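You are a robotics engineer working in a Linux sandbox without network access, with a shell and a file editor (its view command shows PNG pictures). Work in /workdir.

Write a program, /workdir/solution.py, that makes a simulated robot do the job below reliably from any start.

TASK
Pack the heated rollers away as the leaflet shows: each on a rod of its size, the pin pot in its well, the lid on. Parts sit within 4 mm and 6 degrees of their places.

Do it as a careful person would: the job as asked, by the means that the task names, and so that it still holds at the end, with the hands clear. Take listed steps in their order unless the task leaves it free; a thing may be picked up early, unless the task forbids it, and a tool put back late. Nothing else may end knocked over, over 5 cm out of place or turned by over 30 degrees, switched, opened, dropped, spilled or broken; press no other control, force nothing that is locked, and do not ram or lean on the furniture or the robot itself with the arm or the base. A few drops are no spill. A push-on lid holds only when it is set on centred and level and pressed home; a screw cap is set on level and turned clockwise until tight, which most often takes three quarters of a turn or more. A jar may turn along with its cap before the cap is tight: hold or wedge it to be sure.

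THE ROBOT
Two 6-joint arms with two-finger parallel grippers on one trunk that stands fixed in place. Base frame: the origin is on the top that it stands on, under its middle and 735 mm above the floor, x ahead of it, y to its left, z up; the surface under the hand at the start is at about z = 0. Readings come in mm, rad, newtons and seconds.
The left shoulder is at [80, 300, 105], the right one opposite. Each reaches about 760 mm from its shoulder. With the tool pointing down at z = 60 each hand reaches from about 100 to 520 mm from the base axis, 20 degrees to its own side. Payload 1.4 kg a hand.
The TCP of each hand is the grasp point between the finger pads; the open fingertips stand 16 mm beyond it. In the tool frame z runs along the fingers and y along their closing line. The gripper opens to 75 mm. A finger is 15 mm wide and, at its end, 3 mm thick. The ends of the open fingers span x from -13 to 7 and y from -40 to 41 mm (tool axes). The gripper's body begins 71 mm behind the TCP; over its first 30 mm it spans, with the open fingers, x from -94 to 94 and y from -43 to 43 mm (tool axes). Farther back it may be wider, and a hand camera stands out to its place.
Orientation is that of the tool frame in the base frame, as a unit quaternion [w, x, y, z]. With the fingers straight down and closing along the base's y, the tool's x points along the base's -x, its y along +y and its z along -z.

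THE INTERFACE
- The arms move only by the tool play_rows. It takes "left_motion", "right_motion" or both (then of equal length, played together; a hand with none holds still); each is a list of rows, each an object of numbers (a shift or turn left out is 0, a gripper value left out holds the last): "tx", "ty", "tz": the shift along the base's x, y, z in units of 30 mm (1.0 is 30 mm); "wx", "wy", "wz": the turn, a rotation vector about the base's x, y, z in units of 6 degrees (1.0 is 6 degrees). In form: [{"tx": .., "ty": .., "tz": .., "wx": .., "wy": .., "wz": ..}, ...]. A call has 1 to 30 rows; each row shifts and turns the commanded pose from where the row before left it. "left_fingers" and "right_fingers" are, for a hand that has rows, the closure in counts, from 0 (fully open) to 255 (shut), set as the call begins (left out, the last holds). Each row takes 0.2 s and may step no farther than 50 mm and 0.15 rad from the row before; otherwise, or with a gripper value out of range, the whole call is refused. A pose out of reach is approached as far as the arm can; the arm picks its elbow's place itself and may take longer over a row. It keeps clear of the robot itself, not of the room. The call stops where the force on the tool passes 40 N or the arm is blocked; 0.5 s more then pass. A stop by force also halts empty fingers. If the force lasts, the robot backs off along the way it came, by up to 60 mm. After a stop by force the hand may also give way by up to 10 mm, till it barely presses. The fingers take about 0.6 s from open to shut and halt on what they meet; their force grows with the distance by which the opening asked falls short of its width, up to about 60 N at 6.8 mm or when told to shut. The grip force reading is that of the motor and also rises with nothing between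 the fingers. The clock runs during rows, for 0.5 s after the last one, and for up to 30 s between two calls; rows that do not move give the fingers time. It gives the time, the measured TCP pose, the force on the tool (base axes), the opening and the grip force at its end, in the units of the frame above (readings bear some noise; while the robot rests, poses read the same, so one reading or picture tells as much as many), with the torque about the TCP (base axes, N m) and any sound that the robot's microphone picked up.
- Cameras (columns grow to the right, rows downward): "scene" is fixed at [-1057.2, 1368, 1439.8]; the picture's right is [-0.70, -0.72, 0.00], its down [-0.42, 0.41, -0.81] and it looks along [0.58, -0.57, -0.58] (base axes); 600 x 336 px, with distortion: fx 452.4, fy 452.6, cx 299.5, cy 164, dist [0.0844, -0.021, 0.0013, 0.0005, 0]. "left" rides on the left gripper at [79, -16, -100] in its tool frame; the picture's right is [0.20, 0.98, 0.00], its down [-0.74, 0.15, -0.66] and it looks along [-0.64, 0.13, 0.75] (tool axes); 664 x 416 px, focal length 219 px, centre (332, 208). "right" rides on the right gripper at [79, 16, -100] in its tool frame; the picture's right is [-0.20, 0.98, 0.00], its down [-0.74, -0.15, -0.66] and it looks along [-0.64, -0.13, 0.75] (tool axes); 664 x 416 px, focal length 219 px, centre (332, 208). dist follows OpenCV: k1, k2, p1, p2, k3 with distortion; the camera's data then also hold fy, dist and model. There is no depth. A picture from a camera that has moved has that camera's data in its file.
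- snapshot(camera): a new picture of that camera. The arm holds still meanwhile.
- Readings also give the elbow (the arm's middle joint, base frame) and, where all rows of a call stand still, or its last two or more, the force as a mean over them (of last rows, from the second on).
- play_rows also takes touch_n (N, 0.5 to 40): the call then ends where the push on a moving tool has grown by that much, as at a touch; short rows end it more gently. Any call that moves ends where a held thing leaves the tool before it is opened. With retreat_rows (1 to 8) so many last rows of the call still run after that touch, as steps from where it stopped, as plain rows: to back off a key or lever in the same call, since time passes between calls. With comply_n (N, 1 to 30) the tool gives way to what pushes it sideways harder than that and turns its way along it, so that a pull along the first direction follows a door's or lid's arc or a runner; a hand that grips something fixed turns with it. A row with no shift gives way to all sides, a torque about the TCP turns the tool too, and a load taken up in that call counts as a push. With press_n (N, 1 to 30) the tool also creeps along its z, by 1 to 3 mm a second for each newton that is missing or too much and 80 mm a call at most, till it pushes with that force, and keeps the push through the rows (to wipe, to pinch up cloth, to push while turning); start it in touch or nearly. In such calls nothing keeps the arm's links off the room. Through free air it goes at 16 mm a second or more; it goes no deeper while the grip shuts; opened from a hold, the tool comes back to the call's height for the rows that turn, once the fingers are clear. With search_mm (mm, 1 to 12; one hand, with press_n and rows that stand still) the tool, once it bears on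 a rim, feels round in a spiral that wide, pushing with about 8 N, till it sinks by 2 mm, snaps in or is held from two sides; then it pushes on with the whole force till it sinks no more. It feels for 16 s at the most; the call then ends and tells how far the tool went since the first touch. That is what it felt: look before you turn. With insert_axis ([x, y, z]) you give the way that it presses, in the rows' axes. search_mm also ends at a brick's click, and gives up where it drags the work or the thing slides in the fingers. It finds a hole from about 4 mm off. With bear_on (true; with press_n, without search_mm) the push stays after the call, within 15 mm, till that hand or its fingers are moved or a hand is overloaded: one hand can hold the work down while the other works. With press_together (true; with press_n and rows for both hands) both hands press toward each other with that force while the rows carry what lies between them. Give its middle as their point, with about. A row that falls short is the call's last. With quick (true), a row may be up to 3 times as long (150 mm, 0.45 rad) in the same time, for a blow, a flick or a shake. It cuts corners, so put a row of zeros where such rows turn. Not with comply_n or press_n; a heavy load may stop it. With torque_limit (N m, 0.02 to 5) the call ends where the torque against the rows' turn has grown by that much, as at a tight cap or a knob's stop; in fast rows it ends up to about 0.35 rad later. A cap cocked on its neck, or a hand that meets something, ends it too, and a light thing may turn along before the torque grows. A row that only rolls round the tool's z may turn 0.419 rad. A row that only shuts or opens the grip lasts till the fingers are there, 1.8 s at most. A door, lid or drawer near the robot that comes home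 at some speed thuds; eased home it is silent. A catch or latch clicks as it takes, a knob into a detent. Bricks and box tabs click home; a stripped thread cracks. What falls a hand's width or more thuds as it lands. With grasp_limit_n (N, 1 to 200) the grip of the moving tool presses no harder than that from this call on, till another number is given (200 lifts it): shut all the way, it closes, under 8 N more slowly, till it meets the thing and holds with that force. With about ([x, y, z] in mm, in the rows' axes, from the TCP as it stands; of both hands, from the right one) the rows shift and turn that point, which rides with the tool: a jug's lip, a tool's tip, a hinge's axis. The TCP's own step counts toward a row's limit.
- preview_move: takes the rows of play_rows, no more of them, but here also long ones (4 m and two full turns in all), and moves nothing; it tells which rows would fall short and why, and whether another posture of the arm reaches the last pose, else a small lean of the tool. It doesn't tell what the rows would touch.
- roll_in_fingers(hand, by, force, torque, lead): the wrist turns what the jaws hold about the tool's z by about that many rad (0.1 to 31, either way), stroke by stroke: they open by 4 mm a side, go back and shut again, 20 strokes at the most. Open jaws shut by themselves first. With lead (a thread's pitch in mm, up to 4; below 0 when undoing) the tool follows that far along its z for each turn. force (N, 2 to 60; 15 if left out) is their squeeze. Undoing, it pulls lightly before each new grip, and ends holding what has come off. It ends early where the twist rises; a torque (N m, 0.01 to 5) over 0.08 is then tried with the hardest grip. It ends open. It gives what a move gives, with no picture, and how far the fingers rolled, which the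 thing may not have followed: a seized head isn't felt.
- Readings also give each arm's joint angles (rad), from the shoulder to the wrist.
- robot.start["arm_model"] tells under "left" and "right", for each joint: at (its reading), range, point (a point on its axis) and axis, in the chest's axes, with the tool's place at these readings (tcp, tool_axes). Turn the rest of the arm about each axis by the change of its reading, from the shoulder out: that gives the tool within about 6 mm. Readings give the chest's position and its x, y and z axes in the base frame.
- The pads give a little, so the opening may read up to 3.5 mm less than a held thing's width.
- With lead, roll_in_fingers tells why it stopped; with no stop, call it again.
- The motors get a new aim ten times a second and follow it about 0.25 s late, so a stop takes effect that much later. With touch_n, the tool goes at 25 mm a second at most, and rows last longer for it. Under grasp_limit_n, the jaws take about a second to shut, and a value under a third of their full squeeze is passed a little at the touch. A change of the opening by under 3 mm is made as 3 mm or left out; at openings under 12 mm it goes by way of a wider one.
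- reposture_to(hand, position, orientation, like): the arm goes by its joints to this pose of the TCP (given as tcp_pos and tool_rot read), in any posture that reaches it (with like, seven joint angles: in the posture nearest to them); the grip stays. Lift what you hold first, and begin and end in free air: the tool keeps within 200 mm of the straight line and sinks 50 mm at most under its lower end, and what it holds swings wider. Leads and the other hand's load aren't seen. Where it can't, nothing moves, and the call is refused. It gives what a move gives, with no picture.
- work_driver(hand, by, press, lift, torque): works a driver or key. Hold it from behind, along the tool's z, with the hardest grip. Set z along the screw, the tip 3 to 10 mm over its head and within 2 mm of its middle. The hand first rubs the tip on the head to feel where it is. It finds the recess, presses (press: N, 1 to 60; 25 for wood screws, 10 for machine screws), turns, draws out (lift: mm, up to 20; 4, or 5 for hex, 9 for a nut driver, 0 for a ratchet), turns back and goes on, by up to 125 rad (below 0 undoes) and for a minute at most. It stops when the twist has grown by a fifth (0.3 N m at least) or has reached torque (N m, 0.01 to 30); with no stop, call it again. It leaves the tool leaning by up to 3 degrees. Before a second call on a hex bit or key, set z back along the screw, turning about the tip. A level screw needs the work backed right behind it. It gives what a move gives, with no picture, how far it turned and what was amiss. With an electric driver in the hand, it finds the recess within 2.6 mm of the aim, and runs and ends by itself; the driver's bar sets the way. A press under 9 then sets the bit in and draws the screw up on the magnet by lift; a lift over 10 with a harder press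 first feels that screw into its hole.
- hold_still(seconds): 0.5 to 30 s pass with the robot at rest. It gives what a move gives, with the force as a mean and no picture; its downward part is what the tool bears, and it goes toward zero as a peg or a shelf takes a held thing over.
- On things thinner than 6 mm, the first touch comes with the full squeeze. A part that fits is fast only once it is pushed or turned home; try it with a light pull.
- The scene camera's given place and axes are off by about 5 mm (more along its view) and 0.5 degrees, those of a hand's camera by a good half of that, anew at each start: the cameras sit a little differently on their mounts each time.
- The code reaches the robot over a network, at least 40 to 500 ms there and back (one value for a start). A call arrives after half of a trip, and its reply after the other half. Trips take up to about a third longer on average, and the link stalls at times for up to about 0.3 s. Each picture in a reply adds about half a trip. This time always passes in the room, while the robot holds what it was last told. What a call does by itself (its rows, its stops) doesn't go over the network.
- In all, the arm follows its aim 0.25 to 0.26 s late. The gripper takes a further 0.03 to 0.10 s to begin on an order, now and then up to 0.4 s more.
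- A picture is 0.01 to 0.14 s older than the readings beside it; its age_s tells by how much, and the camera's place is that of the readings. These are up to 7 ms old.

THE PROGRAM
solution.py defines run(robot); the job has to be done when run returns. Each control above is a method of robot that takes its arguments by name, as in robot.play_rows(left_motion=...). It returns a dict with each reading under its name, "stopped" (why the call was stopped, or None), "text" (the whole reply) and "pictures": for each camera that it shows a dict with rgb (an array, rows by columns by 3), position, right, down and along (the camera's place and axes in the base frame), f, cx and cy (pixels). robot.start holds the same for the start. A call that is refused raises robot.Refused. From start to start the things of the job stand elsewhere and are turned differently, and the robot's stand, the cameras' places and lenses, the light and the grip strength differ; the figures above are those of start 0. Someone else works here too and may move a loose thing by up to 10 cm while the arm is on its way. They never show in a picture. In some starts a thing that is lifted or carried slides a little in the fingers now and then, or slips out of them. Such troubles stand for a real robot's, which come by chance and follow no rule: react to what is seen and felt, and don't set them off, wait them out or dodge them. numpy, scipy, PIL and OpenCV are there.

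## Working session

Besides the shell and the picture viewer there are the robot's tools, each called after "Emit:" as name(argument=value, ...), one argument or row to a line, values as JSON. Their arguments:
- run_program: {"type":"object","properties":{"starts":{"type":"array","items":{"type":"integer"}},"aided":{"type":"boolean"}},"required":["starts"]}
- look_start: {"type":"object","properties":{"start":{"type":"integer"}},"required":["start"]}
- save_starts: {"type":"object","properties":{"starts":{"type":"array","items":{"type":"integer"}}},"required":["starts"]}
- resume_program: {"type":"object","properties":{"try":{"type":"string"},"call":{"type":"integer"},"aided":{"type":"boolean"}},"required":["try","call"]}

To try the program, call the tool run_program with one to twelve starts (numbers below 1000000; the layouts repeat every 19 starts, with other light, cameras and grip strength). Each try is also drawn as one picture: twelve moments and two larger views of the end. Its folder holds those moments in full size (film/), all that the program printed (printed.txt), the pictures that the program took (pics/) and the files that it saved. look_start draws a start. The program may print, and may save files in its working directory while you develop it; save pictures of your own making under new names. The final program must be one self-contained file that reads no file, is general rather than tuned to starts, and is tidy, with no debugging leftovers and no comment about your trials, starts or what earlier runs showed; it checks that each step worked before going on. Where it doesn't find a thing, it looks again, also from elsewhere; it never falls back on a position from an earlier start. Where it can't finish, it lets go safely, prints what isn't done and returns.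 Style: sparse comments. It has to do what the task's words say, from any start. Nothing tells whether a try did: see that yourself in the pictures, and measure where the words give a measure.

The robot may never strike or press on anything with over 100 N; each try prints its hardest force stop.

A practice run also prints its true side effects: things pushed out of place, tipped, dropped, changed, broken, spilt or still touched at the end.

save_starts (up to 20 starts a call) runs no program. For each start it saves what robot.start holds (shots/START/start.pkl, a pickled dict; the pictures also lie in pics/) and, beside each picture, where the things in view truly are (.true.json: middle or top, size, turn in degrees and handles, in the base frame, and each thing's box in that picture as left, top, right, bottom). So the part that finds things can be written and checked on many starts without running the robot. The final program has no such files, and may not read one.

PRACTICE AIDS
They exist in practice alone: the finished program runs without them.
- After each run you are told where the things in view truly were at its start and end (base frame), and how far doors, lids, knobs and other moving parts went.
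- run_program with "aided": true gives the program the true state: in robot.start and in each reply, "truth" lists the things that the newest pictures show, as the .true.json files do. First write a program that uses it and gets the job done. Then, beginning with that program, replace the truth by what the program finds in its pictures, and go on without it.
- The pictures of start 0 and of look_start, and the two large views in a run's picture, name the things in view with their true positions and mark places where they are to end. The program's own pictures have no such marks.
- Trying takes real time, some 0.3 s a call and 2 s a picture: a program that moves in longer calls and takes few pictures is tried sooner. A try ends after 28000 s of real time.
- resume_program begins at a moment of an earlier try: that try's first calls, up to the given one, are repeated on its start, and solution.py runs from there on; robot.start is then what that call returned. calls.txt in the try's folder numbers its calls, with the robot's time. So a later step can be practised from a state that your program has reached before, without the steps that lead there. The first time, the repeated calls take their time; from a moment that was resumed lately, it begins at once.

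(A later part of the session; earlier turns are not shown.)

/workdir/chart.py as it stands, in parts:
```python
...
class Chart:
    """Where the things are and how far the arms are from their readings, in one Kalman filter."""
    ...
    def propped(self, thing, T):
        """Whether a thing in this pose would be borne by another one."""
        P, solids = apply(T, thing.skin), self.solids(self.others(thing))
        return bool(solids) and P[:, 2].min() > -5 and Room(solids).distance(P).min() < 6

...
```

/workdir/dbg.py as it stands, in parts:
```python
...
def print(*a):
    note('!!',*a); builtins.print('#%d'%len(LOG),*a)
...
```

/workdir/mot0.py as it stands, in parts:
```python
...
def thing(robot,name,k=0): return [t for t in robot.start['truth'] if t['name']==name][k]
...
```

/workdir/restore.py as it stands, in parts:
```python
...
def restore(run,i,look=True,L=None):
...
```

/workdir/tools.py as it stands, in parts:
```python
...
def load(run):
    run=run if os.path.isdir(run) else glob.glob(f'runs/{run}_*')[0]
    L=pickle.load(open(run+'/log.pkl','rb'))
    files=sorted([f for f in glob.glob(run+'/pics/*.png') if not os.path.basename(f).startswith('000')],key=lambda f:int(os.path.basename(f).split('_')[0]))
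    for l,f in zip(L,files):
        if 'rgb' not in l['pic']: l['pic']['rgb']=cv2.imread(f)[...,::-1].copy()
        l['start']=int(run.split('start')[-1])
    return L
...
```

```bash
cd /workdir && cat arm.py && cat plan.py
```

```text
from things import *
#--

# ---------------------------------------------------------------- the arms


class Setback(Exception):
    """A step did not work out; the job goes on from how things now stand."""


def camera_pose(picture):
    u, _, vt = np.linalg.svd(np.array([picture['right'], picture['down'], picture['along']]).T)
    return pose(u @ vt, picture['position'])


class Arm:
    """One arm. Poses and joint angles given to it and taken from it are true ones, not readings."""
    LAG = np.array([3.0, 3.5, 3.5, 10.0, 11.0, 11.0]) / 1000
    OFFSET = np.radians([1.2, 1.2, 1.5, 2.5, 2.5, 2.5])
    PLAY = np.radians([0.2, 0.2, 0.25, 0.35, 0.35, 0.35])
    REST = (32, 230, 215, 18)

    def __init__(self, robot, side):
        start = robot.start
        self.robot, self.side, self.sign = robot, side, 1 if side == 'left' else -1
        self.chain = Chain(start['arm_model'][side], pose(np.array(start['chest axes']).T, start['chest position']))
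        # The joints' lasting offsets and their passing play.
        self.error = np.zeros(12)
        self.read(start)
        self.aim, self.trend = self.chain.forward(self.q), np.zeros(6)
        self.load, self.held, self.last_look = None, None, self.q
        # The camera's place on the hand as the readings have it, and as it truly is.
        self.bracket = self.mount = inv(self.aim) @ camera_pose(start['pictures'][side])
        self.looks, self.gauged = 1, 0.5
        self.gauge(start['pictures'][side])

    def read(self, reply):
        self.reply, self.width = reply, reply[self.side + '_width']
        self.q = self.chain.solve(quat_pose(reply[self.side + '_tool_rot'], reply[self.side + '_tcp_pos']))
        if self.q is None:
            self.q = np.array(reply[self.side + '_joint angles'])[Chain.LIVE]

    @property
    def bias(self):
        return self.error[:6] + self.error[6:]

    @property
    def joints(self):
        return self.q + self.bias

    @property
    def tool(self):
        return self.chain.forward(self.joints)

    @property
    def grasp(self):
        """The tool's pose in the frame of what it holds."""
        return inv(self.held)

    def stance(self, bearing, distance, z, lean):
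        """A tool pose by its bearing (degrees, outward) and distance from the arm's foot, its height and its lean."""
        heading = math.radians(bearing) * self.sign
        place = self.chain.base[:2] + distance * np.array([math.cos(heading), math.sin(heading)])
        return tool_pose([*place, z], heading, math.radians(lean))

    def solve(self, T, slack=0.03):
        q = self.chain.solve(T)
        return q if q is not None and self.chain.slack(q - self.bias) >= slack else None

    def slopes(self, about):
        """The camera's twist about a point per unit of each error."""
        frames, J = self.chain.frames(self.joints), np.zeros((6, 6))
        for k, (T, point, axis) in enumerate(zip(frames, self.chain.point, self.chain.axis)):
            axis = T[:3, :3] @ axis
            J[:, k] = np.concatenate([cross(axis, about - apply(T, point)), axis])
        return np.hstack([J, J])

    def outline(self, eye):
        """The edges of the open gripper that its own camera sees."""
        o = Outline()
        for s in (1, -1):
            for a, b, side in (([-13, 0, 8.4], [-42.7, 0, -35.7], [-1, -s, 0]), ([7, 0, 12.4], [7, 3, 12.4], UP),
                               ([6.3, 3.1, 8.5], [7.7, 5.6, -11.8], [0, s, 0]), ([8, 6.6, -16.2], [9.3, 19.6, -50.9], [0, s, 0])):
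                a, b = (np.add(p, [0, 37.5, 0]) * [1, s, 1] for p in (a, b))
                o.line(a, b, side, DARK, 1.9)
        o.line([6.1, -8 * self.sign, -72.7], [6.1, -29 * self.sign, -72.7], UP, DARK, 1.3)
        return o.table(eye)

    def gauge(self, picture):
        """Find how the camera sits on the hand, from where the open fingers show in its picture."""
        if self.width > 74.5 and self.gauged < 0.85:
            view = View(picture, np.eye(4), self.bracket, self.width)
            view.blind[:] = False
            cov = spread(2.5, 0.4, view.eye, np.zeros(3))
            cov[:3, :3] += 9 * np.outer(view.T[:3, 2], view.T[:3, 2])
            fit = hunt(view, self.outline, np.eye(4), cov)
            if fit.score > self.gauged:
                self.mount, self.gauged = inv(fit.T) @ view.T, fit.score

    def view(self):
        picture = self.robot.snapshot(camera=self.side)['pictures'][self.side]
        # The camera's place is read more finely than the tool's.
        self.looks += 1
        self.bracket = blend(self.bracket, inv(self.chain.forward(self.q)) @ camera_pose(picture), 1 / self.looks)
        q = self.chain.solve(camera_pose(picture) @ inv(self.bracket))
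        self.q = self.q if q is None else q
        self.gauge(picture)
        return View(picture, self.tool, self.mount, self.width)

    def play(self, aims, **options):
        """Play a list of commanded poses; True unless it was cut short."""
        for k in range(0, len(aims), 30):
            poses, rows = [self.aim] + aims[k:k + 30], []
            for A, B in zip(poses, poses[1:]):
                step = twist_between(A, B, A[:3, 3]) / np.repeat([30, math.radians(6)], 3)
                rows.append(dict(zip(('tx', 'ty', 'tz', 'wx', 'wy', 'wz'), map(float, step))))
            self.read(self.robot.play_rows(**{self.side + '_motion': rows}, **options))
            self.aim = poses[-1]
            if self.hindrance():
                self.aim = self.left_off(poses)
                return False
        return True

    def hindrance(self):
        """What kept the last call from going as asked, or None."""
        remark = re.search('.*(out of reach|leant on).*', self.reply['text'])
        return self.reply['stopped'] or remark and remark[0]

    def left_off(self, poses):
        """The commanded pose after a call that was cut short."""
        here, row = self.chain.forward(self.q), re.search(r"row (\d+).*on the row's line", self.reply['text'])
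        if not row:
            return here
        end = poses[int(row[1])]
        steps = np.diff([T[:3, 3] for T in poses[:int(row[1]) + 1]], axis=0)
        way = next((unit(step) for step in steps[::-1] if step.any()), UP)
        return shifted(end, way * (way @ (here[:3, 3] - end[:3, 3])))

    def follow(self, path, step=20.0, free=True, **options):
        """Go through a list of postures, aiming ahead of each joint by what its friction holds back."""
        aims, q = [], self.q
        for goal in path:
            goal = goal - self.bias
            fine = [self.chain.forward(q + (goal - q) * s) for s in np.linspace(0, 1, 7)]
            shift, turn = np.max([gap(a, b) for a, b in zip(fine, fine[1:])], axis=0) * 6
            n = math.ceil(max(shift / step, turn / 0.095, 1))
            self.trend = np.where(np.abs(goal - q) > 0.0015, np.sign(goal - q), self.trend)
            lead = self.LAG * self.trend
            aims += [self.chain.forward(q + (goal - q) * (k + 1) / n + lead) for k in range(n)]
            q = goal
        while gap(aims[0], self.aim)[0] > 45 or gap(aims[0], self.aim)[1] > 0.14:
            aims.insert(0, blend(self.aim, aims[0], 0.5))
        done = self.play(aims + aims[-1:], **options)
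        if done and free:
            # What the arm falls short by in free air is added to the next move.
            self.aim = self.chain.forward(q + lead - 0.6 * (q - self.q).clip(-0.015, 0.015))
        return done

    def line(self, T, **options):
        """Go straight to a pose."""
        here = self.tool
        n = math.ceil(max(gap(here, T)[0] / 20, 1))
        path = [self.solve(blend(here, T, (k + 1) / n), -0.02) for k in range(n)]
        if any(q is None for q in path):
            raise Setback(f'the {self.side} arm does not reach that far')
        return self.follow(path, **options)

    def reach(self, T, within=1.2, **options):
        """Go straight to a pose in free air, and take up what is left of the way."""
        for _ in range(3):
            if not self.line(T, **options):
                return False
            if gap(self.tool, T)[0] < within:
                break
        return True

    def lower(self, T, force, step):
        """Go down to a pose, or until something bears the hand; friction alone does not stop it twice."""
        for _ in range(5):
            before = self.tool[2, 3]
            if self.line(T, step=step, free=False, touch_n=force) or before - self.tool[2, 3] < 1.5:
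                break

    def pause(self, seconds):
        self.play([self.aim] * round(seconds / 0.2))

    def grip(self, width, force=200):
        counts = int(round(255 * (1 - min(width, 75) / 75)))
        self.play([self.aim] * (8 if width == 0 else 3), grasp_limit_n=force, **{self.side + '_fingers': counts})
from chart import *
#--

# ---------------------------------------------------------------- planning

SAFE_HEIGHT = 116.0
FIXTURES = [box([0, 0, -500], [3000, 3000, 500]), drum([15, 0, 500], 48, 500),
            drum([60, 300, 70], 62, 70), drum([60, -300, 70], 62, 70)]


def hand_spheres(widths, camera):
    """Spheres (x, y, z, radius) in the tool frame that fill the gripper, at these openings, and its camera."""
    finger = []
    for z in (14.5, 7, 0, -8, -17, -26, -35, -44, -53, -62):
        r, back = np.interp(z, [-52, -17, 0], [11, 3.5, 1.5]), np.interp(z, [-71, -8, 16], [-99, -31, -12])
        finger += [[x, r, z, r] for x in np.linspace(back + 1.3 * r, 8 - r, 3)] + [[back + 1, 2, z, 1]] * (z < -10)
    spheres = [(np.array(finger) + [0, width / 2, 0, 0]) * [1, s, 1, 1] for s in (1, -1) for width in widths]
    palm = grid(np.linspace(-83, -3, 6), np.linspace(-37, 37, 5), [-77, -100], [14])
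    stalk = [[*(camera + s * np.array([-75, 0, -40])), 22 - 12 * s] for s in (0, 0.3, 0.6)]
    return np.vstack(spheres + [palm, stalk, [[-44, 0, -135, 48], [-44, 0, -175, 48]]])


class Body:
    """An arm with given openings and a load, as spheres."""

    def __init__(self, arm, widths, load=None, grasp=None):
        self.arm, self.chain = arm, arm.chain
        self.hand = hand_spheres(widths, arm.mount[:3, 3])
        if load:
            self.hand = np.vstack([self.hand, np.insert(apply(inv(grasp), load.skin), 3, 1.0, axis=1)])
        elbow, pitch, yaw = self.chain.point[2:5]
        motor = unit(yaw - apply(self.chain.home, self.chain.wrist))
        self.forearm = elbow + np.outer(np.linspace(0, 1, 5), pitch - elbow)
        self.wrist = np.array([yaw + 12 * motor, yaw + 38 * motor, (pitch + yaw) / 2 + 38 * motor])
        self.radii = np.concatenate([self.hand[:, 3], np.full(8, 47.0)])

    @classmethod
    def of(cls, arm):
        """The arm with the opening and the load that it has now."""
        return cls(arm, [arm.width], arm.load, arm.grasp if arm.load else None)

    def points(self, q):
        frames = self.chain.frames(q)
        return np.vstack([apply(frames[-1] @ self.chain.home, self.hand[:, :3]),
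                          apply(frames[2], self.forearm), apply(frames[3], self.wrist)])

    def clearance(self, q, room):
        """Distance from the room's solids, and height above the table."""
        P = self.points(q)
        return (room.distance(P) - self.radii).min(), (P[:, 2] - self.radii).min()

    def cost(self, poses, room):
        """How awkward it is to take these poses."""
        path = []
        for T in poses:
            path.append(self.arm.solve(T, 0.06))
            if path[-1] is None:
                return math.inf
        clear = math.inf
        for q in path:
            clear = min(clear, self.clearance(q, room)[0])
            if clear < -0.5:
                return math.inf
        slack = min(self.chain.slack(q - self.arm.bias) for q in path)
        return 0.15 / slack + 12 / (clear + 2) + 0.3 * path[0][5] ** 2

    def raised(self, q, rng):
        """A random posture above the given one, or None."""
        T, kind = self.chain.forward(q), rng.integers(3)
        outward = (T[:3, 3] - self.chain.base) * [1, 1, 0]
        if kind == 0:
            q = q + rng.uniform([0, -0.5, -0.5, -0.3, 0, 0], [0, 0.05, 0.2, 0.4, 0, 0])
            return q if self.chain.slack(q - self.arm.bias) > 0.06 else None
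        if kind == 1:
            shift = UP * (max(130 - T[2, 3], 0) + rng.uniform(0, 110)) + unit(outward) * rng.uniform(-60, 20)
            turn = cross(unit(outward), UP) * rng.uniform(-0.2, 0.5)
            return self.arm.solve(twisted(T, np.concatenate([shift, turn]), T[:3, 3]), 0.06)
        bearing = math.degrees(math.atan2(outward[1], outward[0])) * self.arm.sign
        return self.arm.solve(self.arm.stance(*rng.uniform([bearing - 20, 180, 170, 5], [bearing + 20, 400, 270, 45])), 0.06)

    def route(self, goal, room):
        """Postures that lead to a goal clear of the room, rising away from both ends where that is possible."""
        start, rng = self.arm.joints, np.random.default_rng(0)
        places = np.array([self.chain.forward(q)[:2, 3] for q in (start, goal)])
        ends = np.array([self.clearance(q, room) for q in (start, goal)]) - [1.5, 3]

        def fits(q, wanted, slopes):
            away = np.maximum(np.linalg.norm(places - self.chain.forward(q)[:2, 3], axis=1) - 20, 0)
            return (self.clearance(q, room) >= np.minimum(wanted, (ends + np.outer(away, slopes)).min(0))).all()

        def free(a, b, *limits):
            n = max(2, int(np.abs(b - a).max() / 0.03))
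            shares = sorted((np.arange(n) + 0.5) / n, key=lambda s: abs(s - 0.5))
            return all(fits(a + (b - a) * s, *limits) for s in shares)

        for limits in (([18, SAFE_HEIGHT], [0.3, 0.8]), ([15, 0], [0.2, 0]), ([5, 0], [0, 0])):
            samples = [self.raised(start + (goal - start) * s, rng) for s in rng.uniform(-0.4, 1.4, 150).clip(0, 1)]
            nodes = np.array([start, goal] + [q for q in samples if q is not None and fits(q, *limits)][:70])
            length = (np.abs(nodes[:, None] - nodes) * [2, 2, 2, 1, 1, 0.5]).max(-1) + 0.1
            checked = set()
            while (way := shortest(length)) is not None:
                for i, j in zip(way, way[1:]):
                    if (i, j) not in checked and not free(nodes[i], nodes[j], *limits):
                        length[i, j] = length[j, i] = np.inf
                        break
                    checked.add((i, j))
                else:
                    return nodes[way[1:]]
        raise Setback(f'no free way for the {self.arm.side} arm')


def shortest(length):
    """The nodes on the shortest way from node 0 to node 1, or None."""
    _, after = dijkstra(length, indices=1, return_predecessors=True)
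    way = [0]
    while way[-1] > 1 or len(way) == 1:
        way.append(after[way[-1]])
    return way if way[-1] == 1 else None


Move = namedtuple('Move', 'cost arm T seat', defaults=(None, None, None))
NO_MOVE = Move(math.inf)
SPINS = [pose(rot(UP * a)) for a in np.arange(24) * math.pi / 12]


def above(T, rises):
    return [shifted(T, UP * rise) for rise in rises]


def cheapest(moves):
    return min(moves, key=lambda move: move.cost, default=NO_MOVE)


class Planner:
    """Chooses grasps and places. A grasp is the tool's pose in the frame of the thing held."""
    UPRIGHT_LEANS, LYING_LEANS, ODD_LEANS = (22, 12, 30, 37), (62, 57, -47), (0, -20, 50, 70, 90, -70, -90)
    RISES, LID_RISES = (0, 20, 45), (0, 10, 25, 40, 58, 76)

    def __init__(self, chart):
        self.chart, self.rng, self.whim = chart, np.random.default_rng(0), 0.0

    def varied(self, move):
        """After setbacks the costs are shaken up, so that the same way is not tried over and over."""
        return move._replace(cost=move.cost + self.whim * self.rng.random())

    def room(self, arm, *but, now=False):
        """What an arm has to keep clear of, with the other one as it is now or at rest."""
        chart = self.chart
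        solids = FIXTURES + chart.solids(thing for thing in chart.known() if thing not in (*but, arm.load))
        for other in chart.arms:
            if other is not arm:
                frames = other.chain.frames(other.joints if now else other.chain.solve(other.stance(*Arm.REST)))
                solids += placed(frames[-1] @ other.chain.home, [box([0, 0, -115], [97, 50, 130])])
                solids += [drum(apply(T, point), 55, 55) for T, point in zip(frames[1:4], other.chain.point[1:4])]
        return Room(solids)

    @staticmethod
    def grasp(part, lean):
        """A grasp near a part's top end; one from the side stays far enough back to clear the table."""
        back = (24 - part.radius) / math.sin(math.radians(abs(lean))) if abs(lean) > 45 else 0
        along = part.half - 13 if abs(lean) < 80 else 0
        return tool_pose(UP * along, 0, math.radians(lean)) @ pose(None, -UP * back)

    @staticmethod
    def opening(thing):
        return thing.girth + (15 if isinstance(thing, Part) else 28)

    @staticmethod
    def entry(part, seat):
        """How far above its seat a part is clear of the rods and rollers."""
        return SAFE_HEIGHT - 4 - (seat[2, 3] - part.half)

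    @staticmethod
    def turned(T):
        """The poses of a round part that look alike; a lying one's first has its x axis up."""
        if abs(T[2, 2]) < 0.9:
            y = unit(cross(T[:3, 2], UP))
            T = pose(np.column_stack([cross(y, T[:3, 2]), y, T[:3, 2]]), T[:3, 3])
        return [T @ spin for spin in SPINS]

    def pick(self, arm, part, T, lean, room):
        body, grasp = Body(arm, [self.opening(part), part.girth]), self.grasp(part, lean)
        ends = [T] if isinstance(part, Pot) and lean not in self.ODD_LEANS else [T, T @ FLIP]
        tools = [like @ grasp for end in ends for like in self.turned(end)]
        return cheapest(self.varied(Move(body.cost(above(tool, self.RISES), room) + 3 * tool[2, 1] ** 2, arm, tool))
                        for tool in tools if tool[2, 2] < -0.65 and abs(tool[2, 1]) < 0.55)

    def place(self, arm, part, grasp, T, rises, room):
        body, tools = Body(arm, [part.girth + 10, part.girth]), [like @ grasp for like in self.turned(T)]
        return cheapest(self.varied(Move(body.cost(above(tool, rises), room), arm, tool))
                        for tool in tools if tool[2, 2] < -0.2 and abs(tool[2, 1]) < 0.2)

    def insertion(self, arm, part, grasp, room):
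        tilt, moves = math.degrees(math.acos(-grasp[2, 2])), []
        for seat in self.chart.free_seats(part) if tilt < 44 else []:
            top = self.entry(part, seat)
            move = self.place(arm, part, grasp, self.chart.heater.T @ seat, (0, top, top / 2), room)
            moves.append(move._replace(seat=seat, cost=move.cost + ((math.copysign(tilt, -grasp[2, 0]) - 22) / 12) ** 2))
        return cheapest(moves)

    def spots(self, part, size):
        """Places on the table or the tray that are free this far around, the handiest first."""
        chart = self.chart
        xy = grid(np.arange(140, 441, 25), np.arange(-375, 376, 25))
        floor = chart.floor(xy)
        solids = FIXTURES[1:]
        for thing in chart.known():
            if thing is not part:
                solids += placed(thing.T, thing.solids[thing is chart.tray:])
        free = Room(solids).distance(np.column_stack([xy, floor + 8])) - size
        detour = sum(np.linalg.norm(xy - thing.T[:2, 3], axis=1) for thing in (part, chart.heater))
        cost = detour / 250 + 40 / np.maximum(free, 1)
        return [(cost[i], np.append(xy[i], floor[i])) for i in np.argsort(cost) if free[i] > 18 and floor[i] < Heater.PLATE]

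    def standing(self, arm, part, grasp, rooms, memo):
        """The best spot to stand a part on, so that it can be taken from there to its seat."""
        if not memo:
            ways = [(self.insertion(a, part, self.grasp(part, lean), rooms[a]).cost, a, lean)
                    for a in self.chart.arms for lean in self.UPRIGHT_LEANS]
            memo['ways'] = sorted((way for way in ways if way[0] < math.inf), key=lambda way: way[0])[:3]
            memo['spots'] = self.spots(part, part.radius) if memo['ways'] else []
        moves = []
        for k, (cost, spot) in enumerate(memo['spots']):
            T = pose(None, spot + UP * part.half)
            down = self.place(arm, part, grasp, T, self.RISES, rooms[arm])
            if down.cost < math.inf:
                if k not in memo:
                    memo[k] = min(c + self.pick(a, part, T, lean, rooms[a]).cost for c, a, lean in memo['ways'])
                if memo[k] < math.inf:
                    moves.append(down._replace(cost=down.cost + memo[k] + cost))
            if len(moves) == 12:
                break
        return cheapest(moves)

    def lying(self, arm, part, grasp, rooms):
        """The best way to lay a part down, so that it can be taken by its end and stood up."""
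        moves = []
        for cost, spot in self.spots(part, part.half + 15)[:40]:
            for spin in SPINS[::2]:
                T = shifted(spin @ part.rests[1], spot + UP * 4)
                down = self.place(arm, part, grasp, T, self.RISES, rooms[arm])
                if down.cost < math.inf:
                    again = min(self.pick(a, part, T, self.LYING_LEANS[0], rooms[a]).cost for a in self.chart.arms)
                    moves += [down._replace(cost=down.cost + again + cost + 10)] if again < math.inf else []
            if len(moves) > 12:
                break
        return cheapest(moves)

    def onward(self, arm, part, grasp, rooms, memo, lay):
        """Where an arm best takes a part: onto a seat, or to a spot for a better grasp."""
        move = self.insertion(arm, part, grasp, rooms[arm])
        if move.cost > 4 + self.whim:
            move = cheapest([move, self.standing(arm, part, grasp, rooms, memo)])
        return self.lying(arm, part, grasp, rooms) if lay and move.cost == math.inf else move

    def fetch(self, part):
        """The best way to pick a part up; odd grasps only where the usual ones lead nowhere."""
        arms, memo, best = self.chart.arms, {}, NO_MOVE
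        rooms = {arm: self.room(arm, part) for arm in arms}
        for leans in (self.UPRIGHT_LEANS + self.LYING_LEANS, self.ODD_LEANS):
            picks = [self.pick(arm, part, part.T, lean, rooms[arm]) for arm in arms for lean in leans]
            for move in sorted(picks, key=lambda move: move.cost):
                if move.cost + 0.5 < best.cost:
                    grasp = self.by_top(part, inv(part.T) @ move.T)
                    lay = leans is self.ODD_LEANS and best.cost == math.inf
                    then = self.onward(move.arm, part, grasp, rooms, memo, lay)
                    best = cheapest([best, move._replace(cost=move.cost + then.cost + 3 * (grasp[2, 0] > 0.1))])
            if best.cost < math.inf:
                break
        return best

    @staticmethod
    def by_top(part, grasp):
        """A grasp with the end that is held as a roller's top, turned to close along y."""
        if grasp[2, 3] < 0 and isinstance(part, Roller):
            grasp = FLIP @ grasp
        return pose(rot(UP * math.atan2(grasp[0, 1], grasp[1, 1]))) @ grasp

    def deliver(self, arm):
        rooms = {a: self.room(a, arm.load) for a in self.chart.arms}
        return self.onward(arm, arm.load, self.by_top(arm.load, arm.grasp), rooms, {}, True)

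    def lid_way(self, arm, T, grasp, rises):
        """Tool poses that hold the lid this high over a pose, its far side tipped up as the reach needs; the least tip."""
        axis = T[:3, 0] * (1 if (T[:3, 3] - arm.chain.base) @ T[:3, 1] > 0 else -1)
        tip, tips, poses = 0.0, [], []
        for rise in rises:
            while True:
                tipped = twisted(T, np.concatenate([UP * Lid.HALF[1] * math.sin(tip), axis * tip]), T[:3, 3])
                tool = shifted(tipped @ grasp, UP * rise)
                if tip > 0.65 or arm.solve(tool, 0.065) is not None:
                    break
                tip += 0.025
            tips.append(tip)
            poses.append(tool)
        return poses, tips[0]

    def lid_place(self, arm, grasp, room):
        body, moves = Body(arm, [30]), []
        for seat in Lid.seats:
            poses, tip = self.lid_way(arm, self.chart.heater.T @ seat, grasp, self.LID_RISES)
            if tip < 0.2:
                moves.append(Move(body.cost(poses, room) + 60 * tip + gap(poses[0], poses[-1])[1], arm, poses[-1], seat))
        return cheapest(moves)

    def lid_fetch(self):
        lid, moves = self.chart.lid, []
        for arm in self.chart.arms:
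            body, room = Body(arm, [self.opening(lid)]), self.room(arm, lid)
            for lean in range(-30, 41, 5):
                grasp = tool_pose(UP * (Lid.TOP + 21.5), 0, math.radians(lean))
                then = self.lid_place(arm, grasp, room).cost + ((lean - 10) / 15) ** 2
                for spin in SPINS[::12]:
                    poses, tip = self.lid_way(arm, lid.T @ spin, grasp, (0, 30, 60))
                    if tip < 0.2:
                        moves.append(self.varied(Move(body.cost(poses, room) + 40 * tip + then, arm, poses[0])))
        return cheapest(moves)
```

```bash
cd /workdir && cat kin.py vis.py; cat restore.py rep.py multi.py
```

```text
import math
import re
from collections import namedtuple
from contextlib import suppress

import cv2
import numpy as np
from scipy.sparse.csgraph import dijkstra
from scipy.spatial.transform import Rotation

UP = np.array([0.0, 0.0, 1.0])
FLIP = np.diag([1.0, -1.0, -1.0, 1.0])


def unit(v):
    return v / (np.linalg.norm(v) + 1e-12)


def cross(a, b):
    return np.array([a[1] * b[2] - a[2] * b[1], a[2] * b[0] - a[0] * b[2], a[0] * b[1] - a[1] * b[0]])


def rot(v):
    return cv2.Rodrigues(np.asarray(v, float))[0]


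def rotvec(R):
    return Rotation.from_matrix(R).as_rotvec()


def wrap(a):
    return (a + math.pi) % (2 * math.pi) - math.pi


def pose(R=None, p=None):
    T = np.eye(4)
    if R is not None:
        T[:3, :3] = R
    if p is not None:
        T[:3, 3] = p
    return T


def inv(T):
    return pose(T[:3, :3].T, -T[:3, :3].T @ T[:3, 3])


def apply(T, P):
    return np.asarray(P, float) @ T[:3, :3].T + T[:3, 3]


def shifted(T, d):
    return pose(T[:3, :3], T[:3, 3] + np.asarray(d, float))


def blend(A, B, s):
    turn = rotvec(B[:3, :3] @ A[:3, :3].T)
    return pose(rot(turn * s) @ A[:3, :3], A[:3, 3] + s * (B[:3, 3] - A[:3, 3]))


def gap(A, B):
    return np.linalg.norm(A[:3, 3] - B[:3, 3]), np.linalg.norm(rotvec(A[:3, :3] @ B[:3, :3].T))


def tool_pose(p, heading, lean):
    """Fingers down, leaning by `lean` toward `heading`; the camera is on the far side from it."""
    return pose(rot([0, 0, heading]) @ rot([0, -lean, 0]) @ np.diag([-1.0, 1.0, -1.0]), p)


def grid(*axes):
    return np.stack(np.meshgrid(*axes), -1).reshape(-1, len(axes)).astype(float)


def frame(hx, hy, heights, n=7):
    """Points along the sides of level rectangles."""
    t = (np.arange(n) + 0.5) / n * 2 - 1
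    return np.vstack([grid(t * hx, [-hy, hy], heights), grid([-hx, hx], t * hy, heights)])


def rings(radius, heights, n=8):
    a, z = grid(np.arange(n) * 2 * math.pi / n, heights).T
    return np.stack([radius * np.cos(a), radius * np.sin(a), z], 1)


Solid = namedtuple('Solid', 'T half round')


def box(middle, half, R=None):
    return Solid(pose(R, middle), np.array(half, float), False)


def drum(middle, radius, half):
    return Solid(pose(None, middle), np.array([radius, radius, half], float), True)


def placed(T, solids):
    return [solid._replace(T=T @ solid.T) for solid in solids]


def hidden(eye, P, solids):
    """Which of the points P lie behind one of the solids, seen from the eye."""
    out = np.zeros(len(P), bool)
    end = 1 - 0.8 / np.linalg.norm(P - eye, axis=1)
    for T, half, is_round in solids:
        o, d = (eye - T[:3, 3]) @ T[:3, :3], (P - eye) @ T[:3, :3] + 1e-9
        near, far = (-np.sign(d) * half - o) / d, (np.sign(d) * half - o) / d
        near, far = np.maximum(near.max(1), 0), np.minimum(far.min(1), end)
        if is_round:
            a, b = (d[:, :2] ** 2).sum(1), d[:, :2] @ o[:2]
            root = np.sqrt(np.maximum(b * b - a * (o[:2] @ o[:2] - half[0] ** 2), 0))
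            near, far = np.maximum(near, (-b - root) / a), np.minimum(far, (-b + root) / a)
        out |= near < far
    return out


class Room:
    """Solids above the table top, to keep clear of."""

    def __init__(self, solids):
        back = np.array([inv(solid.T) for solid in solids])
        self.turn, self.shift = back[:, :3, :3].transpose(0, 2, 1), back[:, None, :3, 3]
        self.half = np.array([solid.half for solid in solids])[:, None]
        self.round = np.array([solid.round for solid in solids])

    def distance(self, P):
        local = np.abs(P @ self.turn + self.shift)
        local[self.round, :, 0] = np.hypot(local[self.round, :, 0], local[self.round, :, 1])
        local[self.round, :, 1] = 0
        d = local - self.half
        return (np.sqrt((np.maximum(d, 0) ** 2).sum(-1)) + np.minimum(d.max(-1), 0)).min(0)


class Chain:
    """Kinematics of one arm: base yaw, three pitch joints, wrist yaw and roll."""
    LIVE = [0, 1, 3, 4, 5, 6]

    def __init__(self, model, chest):
        self.at = np.array(model['at'])[self.LIVE]
        self.range = np.array(model['range'])[self.LIVE]
        self.point = apply(chest, np.array(model['point'])[self.LIVE])
        self.axis = np.array([unit(chest[:3, :3] @ a) for a in np.array(model['axis'])[self.LIVE]])
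        u, _, vt = np.linalg.svd(np.array(model['tool_axes']).T)
        self.home = chest @ pose(u @ vt, model['tcp'])
        P, A = self.point, self.axis
        self.base = P[0]
        self.heading = math.atan2(-A[1][0], A[1][1])
        out = np.array([math.cos(self.heading), math.sin(self.heading), 0.0])
        wrist = P[5] + A[5] * ((P[4] - P[5]) @ A[5])
        self.wrist = apply(inv(self.home), wrist)
        flat = [complex((p - self.base) @ out, p[2]) for p in (P[1], P[2], P[3], wrist)]
        self.shoulder = flat[0]
        self.links = np.diff(flat)
        self.yaw_axis = complex(A[4] @ out, A[4][2])

    def frames(self, q):
        T, out = np.eye(4), []
        for p, a, d in zip(self.point, self.axis, q - self.at):
            R = rot(a * d)
            T = T @ pose(R, p - R @ p)
            out.append(T)
        return out

    def forward(self, q):
        return self.frames(q)[-1] @ self.home

    def solve(self, T):
        """Joint angles (elbow up) for a tool pose, or None."""
        w = apply(T, self.wrist)
        heading = math.atan2(w[1] - self.base[1], w[0] - self.base[0])
        R = rot([0, 0, self.heading - heading]) @ T[:3, :3] @ self.home[:3, :3].T
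        pitch_axis, yaw_axis, roll_axis = self.axis[3:]
        z = R @ roll_axis
        a = unit(cross(pitch_axis, z)) * np.sign(cross(pitch_axis, roll_axis) @ yaw_axis)
        pitch = math.atan2(cross(yaw_axis, a) @ pitch_axis, yaw_axis @ a)
        R = rot(-pitch * pitch_axis) @ R
        z = R @ roll_axis
        yaw = math.atan2(cross(roll_axis, z) @ yaw_axis, roll_axis @ z)
        y = rot(-yaw * yaw_axis) @ R @ yaw_axis
        roll = math.atan2(cross(yaw_axis, y) @ roll_axis, yaw_axis @ y)
        d = complex(math.hypot(*(w - self.base)[:2]), w[2]) - self.shoulder - self.links[2] * np.exp(-1j * pitch)
        l1, l2 = abs(self.links[0]), abs(self.links[1])
        c = (l1 * l1 + abs(d) ** 2 - l2 * l2) / (2 * l1 * abs(d))
        if abs(c) >= 1:
            return None
        upper = l1 * d / abs(d) * np.exp(1j * math.acos(c))
        s1 = -np.angle(upper / self.links[0])
        s2 = -np.angle((d - upper) / self.links[1])
        turn = wrap(heading - self.heading) * self.axis[0][2]
        return self.at + np.array([turn, s1, s2 - s1, pitch - s2, yaw, roll])

    def slack(self, q):
        """Least distance (rad) of a posture from the joints' ends and from a stretched elbow."""
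        if q is None:
            return -1.0
        bend = q[2] - self.at[2] - np.angle(self.links[1] / self.links[0])
        return min((q - self.range[:, 0]).min(), (self.range[:, 1] - q).min(), (bend - 0.2) * 0.6)


def quat_pose(q, p):
    return pose(Rotation.from_quat([q[1], q[2], q[3], q[0]]).as_matrix(), p)
from kin import *
from collections import namedtuple
#--

# ---------------------------------------------------------------- pictures

# Corners of a finger in the tool frame; y counts outward from its pad.
FINGER = np.array([[7, 0, 13], [7, 3, 13], [-10, 0, 13], [-10, 3, 13], [8, 6, -14], [9, 21, -53],
                   [7, 24, -72], [7, 0, -72], [-46, 0, -41], [-60, 0, -72], [-60, 24, -72]], float)
PALM = np.array([[x, y, z] for x in (7, -94) for y in (-48, 48) for z in (-66, -100)], float)


class View:
    """A hand camera's picture with the pose that the camera is believed to have."""

    def __init__(self, picture, tool, mount, width):
        self.f, self.centre = picture['f'], np.array([picture['cx'], picture['cy']]) - 0.5
        self.maps = {}
        self.place(tool, mount)
        rgb = np.asarray(picture['rgb'], np.float32)
        hand = np.zeros(rgb.shape[:2], np.uint8)
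        for hull in [PALM] + [(FINGER + [0, width / 2, 0]) * [1, s, 1] for s in (1, -1)]:
            corners = self.pixels(apply(tool, hull))
            cv2.fillConvexPoly(hand, cv2.convexHull(np.round(corners).astype(np.int32)), 1)
        self.blind = cv2.dilate(hand, cv2.getStructuringElement(cv2.MORPH_ELLIPSE, (7, 7))) > 0
        # The grey gripper gives the colour cast, the rest of the picture the exposure.
        grey = cv2.blur(rgb, (5, 5))[cv2.erode(hand, np.ones((9, 9))) > 0]
        grey = grey[grey[:, 1] <= np.percentile(grey[:, 1], 70)].mean(0)
        gain = grey[1] / grey * [1, 1, 1.05] * 0.74 / np.percentile(rgb[..., 1][~self.blind], 90)
        self.rgb = (rgb * gain.astype(np.float32)).clip(0, 1)
        self.smooth = cv2.GaussianBlur(cv2.cvtColor(self.rgb, cv2.COLOR_RGB2Lab), (0, 0), 0.7)
        self.hues = np.dstack([self.smooth[..., 0], self.smooth[..., 1:] * 70 / (self.smooth[..., :1] + 16)])

    def place(self, tool, mount):
        self.tool, self.T = tool, tool @ mount
        self.eye, self.back = self.T[:3, 3], inv(self.T)

    def pixels(self, P):
        c = apply(self.back, P)
        return c[..., :2] / np.maximum(c[..., 2:], 1.0) * self.f + self.centre

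    def rays(self, uv):
        uv = (np.asarray(uv, float) - self.centre) / self.f
        return np.concatenate([uv, np.ones_like(uv[..., :1])], -1) @ self.T[:3, :3].T

    def on_plane(self, uv, z):
        d = self.rays(uv)
        return self.eye + d * ((z - self.eye[2]) / np.minimum(d[..., 2:], -1e-3))

    def shows(self, uv, border=3):
        h, w = self.blind.shape
        u, v = np.moveaxis(np.round(uv).astype(int), -1, 0)
        inside = (u >= border) & (u < w - border) & (v >= border) & (v < h - border)
        return inside & ~self.blind[v.clip(0, h - 1), u.clip(0, w - 1)]

    def covered(self, solid):
        """The pixels that a solid covers."""
        around = rings(1, [-1, 1], 12) if solid.round else grid([-1, 1], [-1, 1], [-1, 1])
        P = apply(solid.T, around * (solid.half + 1))
        mask = np.zeros(self.blind.shape, np.uint8)
        if apply(self.back, P)[:, 2].max() > 20:
            cv2.fillConvexPoly(mask, cv2.convexHull(self.pixels(P).clip(-3e4, 3e4).astype(np.int32)), 1)
        return mask > 0

    def sample(self, uv):
        uv = uv.astype(np.float32)
        return cv2.remap(self.smooth, uv[..., 0], uv[..., 1], cv2.INTER_LINEAR, borderMode=cv2.BORDER_REPLICATE)

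    def edge_map(self, key, sector):
        """How near each (half-size) pixel is to an edge of this colouring that faces this way."""
        if (key, sector) not in self.maps:
            if 'slope' not in self.maps:
                small = cv2.resize(self.smooth, None, fx=0.5, fy=0.5, interpolation=cv2.INTER_AREA)
                self.maps['slope'] = [cv2.Sobel(small, -1, *d, scale=-1 / 12) for d in ((1, 0), (0, 1))]
            gx, gy = self.maps['slope']
            c, s = math.cos(sector * math.pi / 6), math.sin(sector * math.pi / 6)
            across = response(gx * c + gy * s, np.array(key, np.float32))
            along = np.linalg.norm(gy * c - gx * s, axis=-1)
            m = saturate(across - along).astype(np.float32)
            m[self.blind[::2, ::2]] = 0
            self.maps[key, sector] = cv2.GaussianBlur(cv2.dilate(m, np.ones((3, 3))), (0, 0), 1.2)
        return self.maps[key, sector]


def response(fall, key):
    """Strength of an edge: the fall of L, a, b across it, weighed by key; key[3] weighs any change."""
    return (fall * key[..., :3]).sum(-1) + key[..., 3] * np.sqrt((fall * fall).sum(-1))


def saturate(strength):
    strength = np.maximum(strength, 0) ** 2
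    return strength / (strength + 4.0)


BRIGHT, DARK, ANY = (1, 0, 0, 0), (-1, 0, 0, 0), (0, 0, 0, 1)


class Outline:
    """Points on a thing's edges: place, tangent, outward side, colouring inside, weight."""

    def __init__(self):
        self.rows = []

    def add(self, P, tangent, side, key, weight):
        rest = [np.broadcast_to(np.asarray(v, float), (len(P), np.size(v) if np.ndim(v) < 2 else 3))
                for v in (tangent, side, key, weight)]
        self.rows.append(np.hstack([P] + rest))

    def line(self, a, b, side, key, step=4.0, weight=1.0):
        a, b = np.asarray(a, float), np.asarray(b, float)
        n = max(2, int(np.linalg.norm(b - a) / step))
        self.add(a + np.outer((np.arange(n) + 0.5) / n, b - a), unit(b - a), side, key, weight)

    def circle(self, middle, radius, key, eye=None, part=0, sign=1, side=None, n=24, weight=1.0):
        """A level circle; part 1 keeps the arc that faces the eye, -1 the other one."""
        a = np.arange(n) * (2 * math.pi / n)
        out = np.stack([np.cos(a), np.sin(a), 0 * a], 1)
        if part:
            to_eye = (eye - middle) * [1, 1, 0]
            out = out[part * (out @ to_eye - radius) > 0.1 * np.linalg.norm(to_eye)]
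        self.add(middle + radius * out, out[:, [1, 0, 2]] * [-1, 1, 0], sign * out if side is None else side, key, weight)

    def flanks(self, x, y, low, high, radius, key, eye, step=3.0, weight=1.0):
        """The two contour lines of an upright cylinder."""
        far = math.hypot(eye[0] - x, eye[1] - y)
        if far > radius * 1.2:
            for s in (1, -1):
                a = math.atan2(eye[1] - y, eye[0] - x) + s * math.acos(radius / far)
                out = np.array([math.cos(a), math.sin(a), 0])
                self.line(radius * out + [x, y, low], radius * out + [x, y, high], out, key, step, weight)

    def box(self, half, low, high, key, eye, step=4.0, inset=3.0, weight=1.0):
        """The contour of an upright box."""
        sides = np.array([[1, 0, 0], [0, 1, 0], [-1, 0, 0], [0, -1, 0]], float)
        faces = [eye @ n > half[k % 2] for k, n in enumerate(sides)]
        for k, n in enumerate(sides):
            m, middle = sides[(k + 1) % 4], n * half[k % 2]
            reach, z = m * (half[1 - k % 2] - inset), UP * (low if faces[k] else high)
            self.line(middle - reach + z, middle + reach + z, -UP if faces[k] else n, key, step, weight)
            if faces[k] != faces[(k + 1) % 4] and high - low > 3 * inset:
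                corner = middle + m * half[1 - k % 2]
                self.line(corner + UP * (low + inset), corner + UP * (high - inset), n + m, key, step, weight)

    def table(self, eye, own=()):
        rows = np.vstack(self.rows)
        return rows[~hidden(eye, rows[:, :3], own)]


def twisted(T, x, about):
    """T turned by x[3:] about a point and shifted by x[:3]."""
    R = rot(x[3:])
    return pose(R, about - R @ about + x[:3]) @ T


def twist_between(A, B, about):
    D = B @ inv(A)
    return np.concatenate([apply(D, about) - about, rotvec(D[:3, :3])])


def carry(frm, to):
    """Turns a twist about one point into the same twist about another."""
    M = np.eye(6)
    x, y, z = to - frm
    M[:3, 3:] = [[0, z, -y], [-z, 0, x], [y, -x, 0]]
    return M


def spread(shift, turn, about=None, middle=None):
    """Covariance of a twist about `middle`, from spreads (mm, degrees) of one about `about`."""
    C = np.diag(np.concatenate([np.broadcast_to(shift, 3), np.radians(np.broadcast_to(turn, 3))]) ** 2)
    M = np.eye(6) if about is None else carry(about, middle)
    return M @ C @ M.T


class Traced:
    """An outline laid over a picture."""

    def __init__(self, view, shape, T, screens):
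        rows = shape(apply(inv(T), view.eye))
        P = apply(T, rows[:, :3])
        uv = view.pixels(P)
        along = view.pixels(P + rows[:, 3:6] @ T[:3, :3].T * 0.1) - uv
        side = view.pixels(P + rows[:, 6:9] @ T[:3, :3].T * 0.1) - uv
        normal = along[:, ::-1] * [1, -1] / (np.linalg.norm(along, axis=1, keepdims=True) + 1e-9)
        normal *= np.where((normal * side).sum(1) < 0, -1, 1)[:, None]
        keep = view.shows(uv) & (apply(view.back, P)[:, 2] > 25) & ~hidden(view.eye, P, screens)
        self.share = keep.mean() if len(keep) else 0.0
        self.view, self.local, self.P, self.uv, self.normal = view, rows[keep, :3], P[keep], uv[keep], normal[keep]
        self.key, self.weight = rows[keep, 9:13], rows[keep, 13]

    def seek(self, reach):
        """The three strongest edges along each point's normal: their offsets and strengths."""
        steps = np.arange(-reach - 2, reach + 3)
        line = self.view.sample(self.uv[:, None] + steps[:, None] * self.normal[:, None])
        r = response((line[:, :-2] - line[:, 2:]) / 2, self.key[:, None])
        before, at, after = r[:, :-2], r[:, 1:-1], r[:, 2:]
        peak = np.where((at > before) & (at >= after), at, 0)
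        offset = steps[2:-2] + (0.5 * (before - after) / np.minimum(before - 2 * at + after, -1e-6)).clip(-1, 1)
        best = np.argsort(-peak, axis=1)[:, :3]
        peak = np.take_along_axis(peak, best, 1)
        self.offset = np.take_along_axis(offset, best, 1)
        self.strength = saturate(peak) * np.sqrt(np.maximum(peak, 0) / np.maximum(peak[:, :1], 1e-6))

    def slopes(self, about):
        """How far each point moves along its normal (pixels) per unit of a twist."""
        view = self.view
        c = apply(view.back, self.P)
        g = np.hstack([self.normal, -(self.normal * c[:, :2]).sum(1, keepdims=True) / c[:, 2:]])
        g = (g * view.f / c[:, 2:]) @ view.T[:3, :3].T
        return np.hstack([g, np.cross(self.P - about, g)])

    def match(self):
        return (self.strength * np.exp(-0.5 * (self.offset / 1.2) ** 2)).max(1)


Fit = namedtuple('Fit', 'T cov info score mass traced')
NO_FIT = Fit(None, None, None, 0.0, 0.0, None)


def refine(view, shape, T, prior, cov, screens=(), blur=3.0):
    """Pull a pose onto the picture's edges; cov is the spread about `prior` (twist about its origin)."""
    about, stiff = prior[:3, 3], np.linalg.inv(cov)
    for sigma in [s for s in (5.0, 3.0, 2.0, 1.3) if s <= blur] + [0.9, 0.7]:
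        traced = Traced(view, shape, T, screens)
        if len(traced.P) < 12:
            return NO_FIT
        traced.seek(int(2.5 * sigma + 1))
        J, away, x = traced.slopes(about), twist_between(prior, T, about), np.zeros(6)
        for _ in range(5):
            p = traced.strength * np.exp(-0.5 * ((traced.offset - (J @ x)[:, None]) / sigma) ** 2)
            total = p.sum(1) + 1e-9
            w = traced.weight * total / (total + 0.15) / (4.0 * sigma * sigma)
            info = (J.T * w) @ J
            x = np.linalg.solve(info + stiff, J.T @ (w * (p * traced.offset).sum(1) / total) - stiff @ away)
        T = twisted(T, x, about)
    traced = Traced(view, shape, T, screens)
    if len(traced.P) < 12:
        return NO_FIT
    traced.seek(3)
    mass = traced.match() @ traced.weight
    M = carry(T[:3, 3], about)
    return Fit(T, np.linalg.inv(M.T @ (info + stiff) @ M), M.T @ info @ M, mass / traced.weight.sum(), mass, traced)


def hunt(view, shape, prior, cov, screens=(), tries=2500, modes=4):
    """Search the spread about a pose for the best match of an outline, then refine it."""
    traced = Traced(view, shape, prior, screens)
    if len(traced.P) < 12:
        return NO_FIT
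    rng = np.random.default_rng(0)
    some = rng.permutation(len(traced.P))[:160]
    about, root = prior[:3, 3], np.linalg.cholesky(cov)
    sectors = np.round(np.arctan2(*traced.normal[some, ::-1].T) * 6 / math.pi).astype(int) % 12
    kinds = [(tuple(key), sector) for key, sector in zip(traced.key[some], sectors)]
    layers = sorted(set(kinds))
    maps = np.stack([view.edge_map(*kind) for kind in layers])
    layer = np.array([layers.index(kind) for kind in kinds])
    weight = traced.weight[some] / traced.weight[some].sum()

    def rate(z):
        x = z @ root.T
        P = (traced.P[some] - about) @ Rotation.from_rotvec(x[:, 3:]).as_matrix().transpose(0, 2, 1)
        uv = view.pixels(P + about + x[:, None, :3])
        u, v = ((uv + 0.5) / 2).astype(int).transpose(2, 0, 1)
        inside = (u >= 0) & (u < maps.shape[2]) & (v >= 0) & (v < maps.shape[1])
        value = maps[layer, v.clip(0, maps.shape[1] - 1), u.clip(0, maps.shape[2] - 1)] * inside
        return value @ weight - 0.004 * (z * z).sum(1), uv

    z = rng.standard_normal((tries, 6)) * 1.15
    z[0] = 0
    for scale in (0.35, 0.15):
        best = z[np.argsort(-rate(z)[0])[:40]]
        z = np.vstack([best, np.repeat(best, 25, 0) + scale * rng.standard_normal((1000, 6))])
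    value, uv = rate(z)
    picked = []
    for i in np.argsort(-value)[:500]:
        if len(picked) < modes and all(np.abs(uv[i] - uv[j]).mean() > 2.5 for j in picked):
            picked.append(i)
    fits = [refine(view, shape, twisted(prior, root @ z[i], about), prior, cov, screens) for i in picked]
    return max(fits, key=lambda fit: merit(fit, prior, cov))


def merit(fit, prior, cov):
    if fit.T is None:
        return -np.inf
    x = twist_between(prior, fit.T, prior[:3, 3])
    return fit.score * fit.mass ** 0.25 * math.exp(-0.004 * x @ np.linalg.solve(cov, x))
from tools import *
from job import *
np.set_printoptions(suppress=True,linewidth=200,precision=2)
class Fake:
    def __init__(s,st): s.start=st;s.pic=None
    def snapshot(s,camera): return {'pictures':{camera:s.pic}}
def restore(run,i,look=True,L=None):
    L=L or load(run);l=L[i];st=l['state']
    robot=Fake(start(l['start']%19));job=Job(robot);c=job.chart
    c.P=st['P'].copy()
    for k,a in enumerate(c.arms):
        a.error=st['err'][k].copy();a.q=st['q'][k];a.last_look=st['last'][k];a.bracket=st['bracket'][k];a.mount=st['mount'][k];a.gauged=1;a.looks=1e9
        a.load=None if st['load'][k] is None else c.things[st['load'][k]];a.held=st['held'][k]
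    arm=job.arms[l['hand']];arm.width=st['width']
    for t,T,seat in zip(c.things,st['T'],st['seat']):
        t.T=T;t.seat=seat
        if seat is not None: t.seat=min(t.seats,key=lambda s:sum(gap(s,seat)))
    c.lost={t for t,x in zip(c.things,st['lost']) if x}
    robot.pic=l['pic']
    if look: c.look(arm,*[c.things[k] for k in st['wanted']])
    return job,arm
import pickle,sys,re,glob,numpy as np
np.set_printoptions(suppress=True,precision=1,linewidth=200)
for run in [r for a in sys.argv[1:] for r in sorted(glob.glob('runs/'+a+'*'))]:
    try: L=pickle.load(open(run+'/log.pkl','rb'));txt=open(run+'/log.txt').read()
    except Exception as e: print(run,e);continue
    F=[np.linalg.norm(np.array(m.split(),float)) for m in re.findall(r' F \[(.*?)\]',txt)]
    stops=re.findall(r'    [lr] (\S+) .* t [\d.]+ (\S.{0,75})',txt)
    odd=[s for s in stops if 'changed by as much' not in s[1] and 'force on the tool changed' not in s[1]]
    print(run,'looks',len(L),'maxF %.0f'%max(F),'touch',sorted(set(s[0] for s in stops if s not in odd)),odd)
    last={};out=[]
    for i,l in enumerate(L):
        st=l['state'];held=[x for x in st['load'] if x is not None]
        for t in l['truth'] or []:
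            if not re.search('roller|pin pot',t['name']): continue
            c=np.array(t['centre']);key=t['name']
            old=last.setdefault(key,[])
            if 'hair' not in key:
                if old and np.abs(c-old[0][1]).max()>1.5 and not(key.endswith('lid') and (8 in held or st['seat'][8] is not None)): out.append('%s #%d..%d %s'%(key[7:],old[0][0],i,c-old[0][1]))
                last[key]=[(i,c)]
            elif c[2]<36 and l['tag'] not in('set_down','lay_off'):
                near=[o for o in old if np.abs(c-o[1]).max()<25]
                if near and np.abs(c-near[0][1]).max()>2.5: out.append('%s #%d..%d %s'%(key[:5],near[0][0],i,c-near[0][1]))
                last[key]=[o for o in old if not any(o is n for n in near)]+[(i,c)]
    if out: print('    moved:',*out,sep=' | ')
from tools import *
import sys
def tile(run,i,crop=None,L={}):
    if run not in L: L[run]=load('runs/'+run)
    l=L[run][i];s=1 if crop is None else 2
    im=cv2.resize(l['pic']['rgb'],None,fx=s,fy=s,interpolation=cv2.INTER_CUBIC)
    for f in l['fits']:
        for uv,k in zip(f['uv'],f['m']): cv2.circle(im,tuple(int(v) for v in (uv+.5)*s),s-1,(0,255,0) if k>.4 else (255,0,0),-1)
    im=np.ascontiguousarray(im[::-1,::-1])
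    if crop: im=np.ascontiguousarray(im[crop[1]*2:crop[3]*2,crop[0]*2:crop[2]*2])
    cv2.putText(im,'%s #%d %s'%(run,i,l['tag']),(5,20),0,.6,(255,255,0),2);return im
if __name__=='__main__':
    ims=[]
    for a in sys.argv[1:]:
        run,idx=a.split(':');ims+=[tile(run,int(i.rstrip('c')),(166,160,498,368) if i.endswith('c') else None) for i in idx.split(',')]
    sheet(ims,min(3,len(ims)),'v/a.png',.85)
```

```bash
cd /workdir && cat > e_.py <<'E'
from restore import *
L=load('runs/018_start19')
import chart
_a=Chart.adopt
def adopt(self,arm,view,thing,fit,noise):
    r=_a(self,arm,view,thing,fit,noise);print('adopt',thing.name,fit.T[:3,3],fit.T[:3,2],'%.2f'%fit.score,'propped',self.propped(thing,fit.T),r,thing.T[:3,3]);return r
Chart.adopt=adopt
for i in (51,52):
    st=L[i]['state'];print(i,L[i]['tag'],[ (T[:3,3]) for T in st['T'][5:7]],st['load'])
    job,arm=restore('runs/018_start19',i,L=L)
    print([(t.name,t.T[:3,3],t.T[:3,2]) for t in job.chart.parts[4:6]])
    print([(t['name'],t['centre']) for t in L[i]['truth'] if 'small' in t['name']])
E
python e_.py; grep -n -E '^#(4[7-9]|5[0-6]) |!!' runs/018_start19/log.txt
```

```text
51 set_down [array([ 254.39, -115.79,   17.38]), array([163.95,  98.45,  78.49])] [None, 6]
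[('small roller', array([ 254.36, -115.79,   17.38]), array([-0.19, -0.98, -0.  ])), ('small roller', array([163.9 , 101.6 ,  47.82]), array([-0.,  0.,  1.]))]
[('small hair roller', [165.0, 110.0, 36.0]), ('small hair roller', [252.0, -113.0, 17.0])]
52 lay_off [array([ 254.36, -115.79,   17.38]), array([165.61, 100.16,  43.78])] [None, None]
[('small roller', array([ 254.07, -115.96,   17.45]), array([-0.19, -0.98, -0.  ])), ('small roller', array([164.6 , 100.41,  42.75]), array([ 0.01, -0.02,  1.  ]))]
[('small hair roller', [164.0, 105.0, 31.0]), ('small hair roller', [252.0, -113.0, 17.0])]
178:#47 pick r  sma 0.62/49 [ 406.  -171.7   75.1] tru[ 402. -168.   75.] inhand [ 9.8 -0.2 14.8] [-31.2  -0.3] 
180:#48 insert r  hea 0.82/177 [342.9 172.    1.9] tru[342. 173.  48.] sma 0.65/50 [307.6 153.9 153.1] tru[304. 155. 151.] inhand [10.  -0.4 14.2] [-30.6  -0.1] 
182:#49 centre r  hea 0.84/172 [343.4 171.5   2. ] tru[342. 173.  48.] sma 0.71/52 [306.2 142.  136.4] tru[306. 150. 128.] inhand [14.1  0.8  5.5] [-23.5   0.4] 
184:!! Setback: the right arm does not reach that far.
187:#50 set_down r  sma 0.58/42 [163.9  98.4  78.5] tru[164. 107.  67.] inhand [14.3  0.2  5.3] [-23.5   0.5] 
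191:#51 set_down r  sma 0.59/43 [164.  101.6  47.8] tru[165. 110.  36.] inhand [13.9  0.3  5.8] [-23.6   0.4] 
196:#52 lay_off r  sma 0.63/72 [164.6 100.4  42.8] tru[164. 105.  31.] 
200:#53 pick l  sma 0.75/88 [164.2 101.1  41.7] tru[164. 105.  31.] 
202:#54 pick l  sma 0.81/95 [164.  100.7  41.3] tru[164. 105.  31.] 
208:#55 pick l  sma 0.80/62 [161.2  96.7  79.4] tru[160. 100.  72.] inhand [ 5.6  0.2 19.8] [-22.1  -0.1] 
210:#56 insert l  hea 0.85/195 [342.6 172.5   3.1] tru[342. 173.  48.] sma 0.81/63 [376.7 137.  156.9] tru[373. 139. 154.] inhand [ 5.4  0.3 20. ] [-22.1  -0.2] 
249:!! Setback: the small roller cannot be seen where expected.
372:!! The rollers and the pin pot are packed and the lid is on.
```

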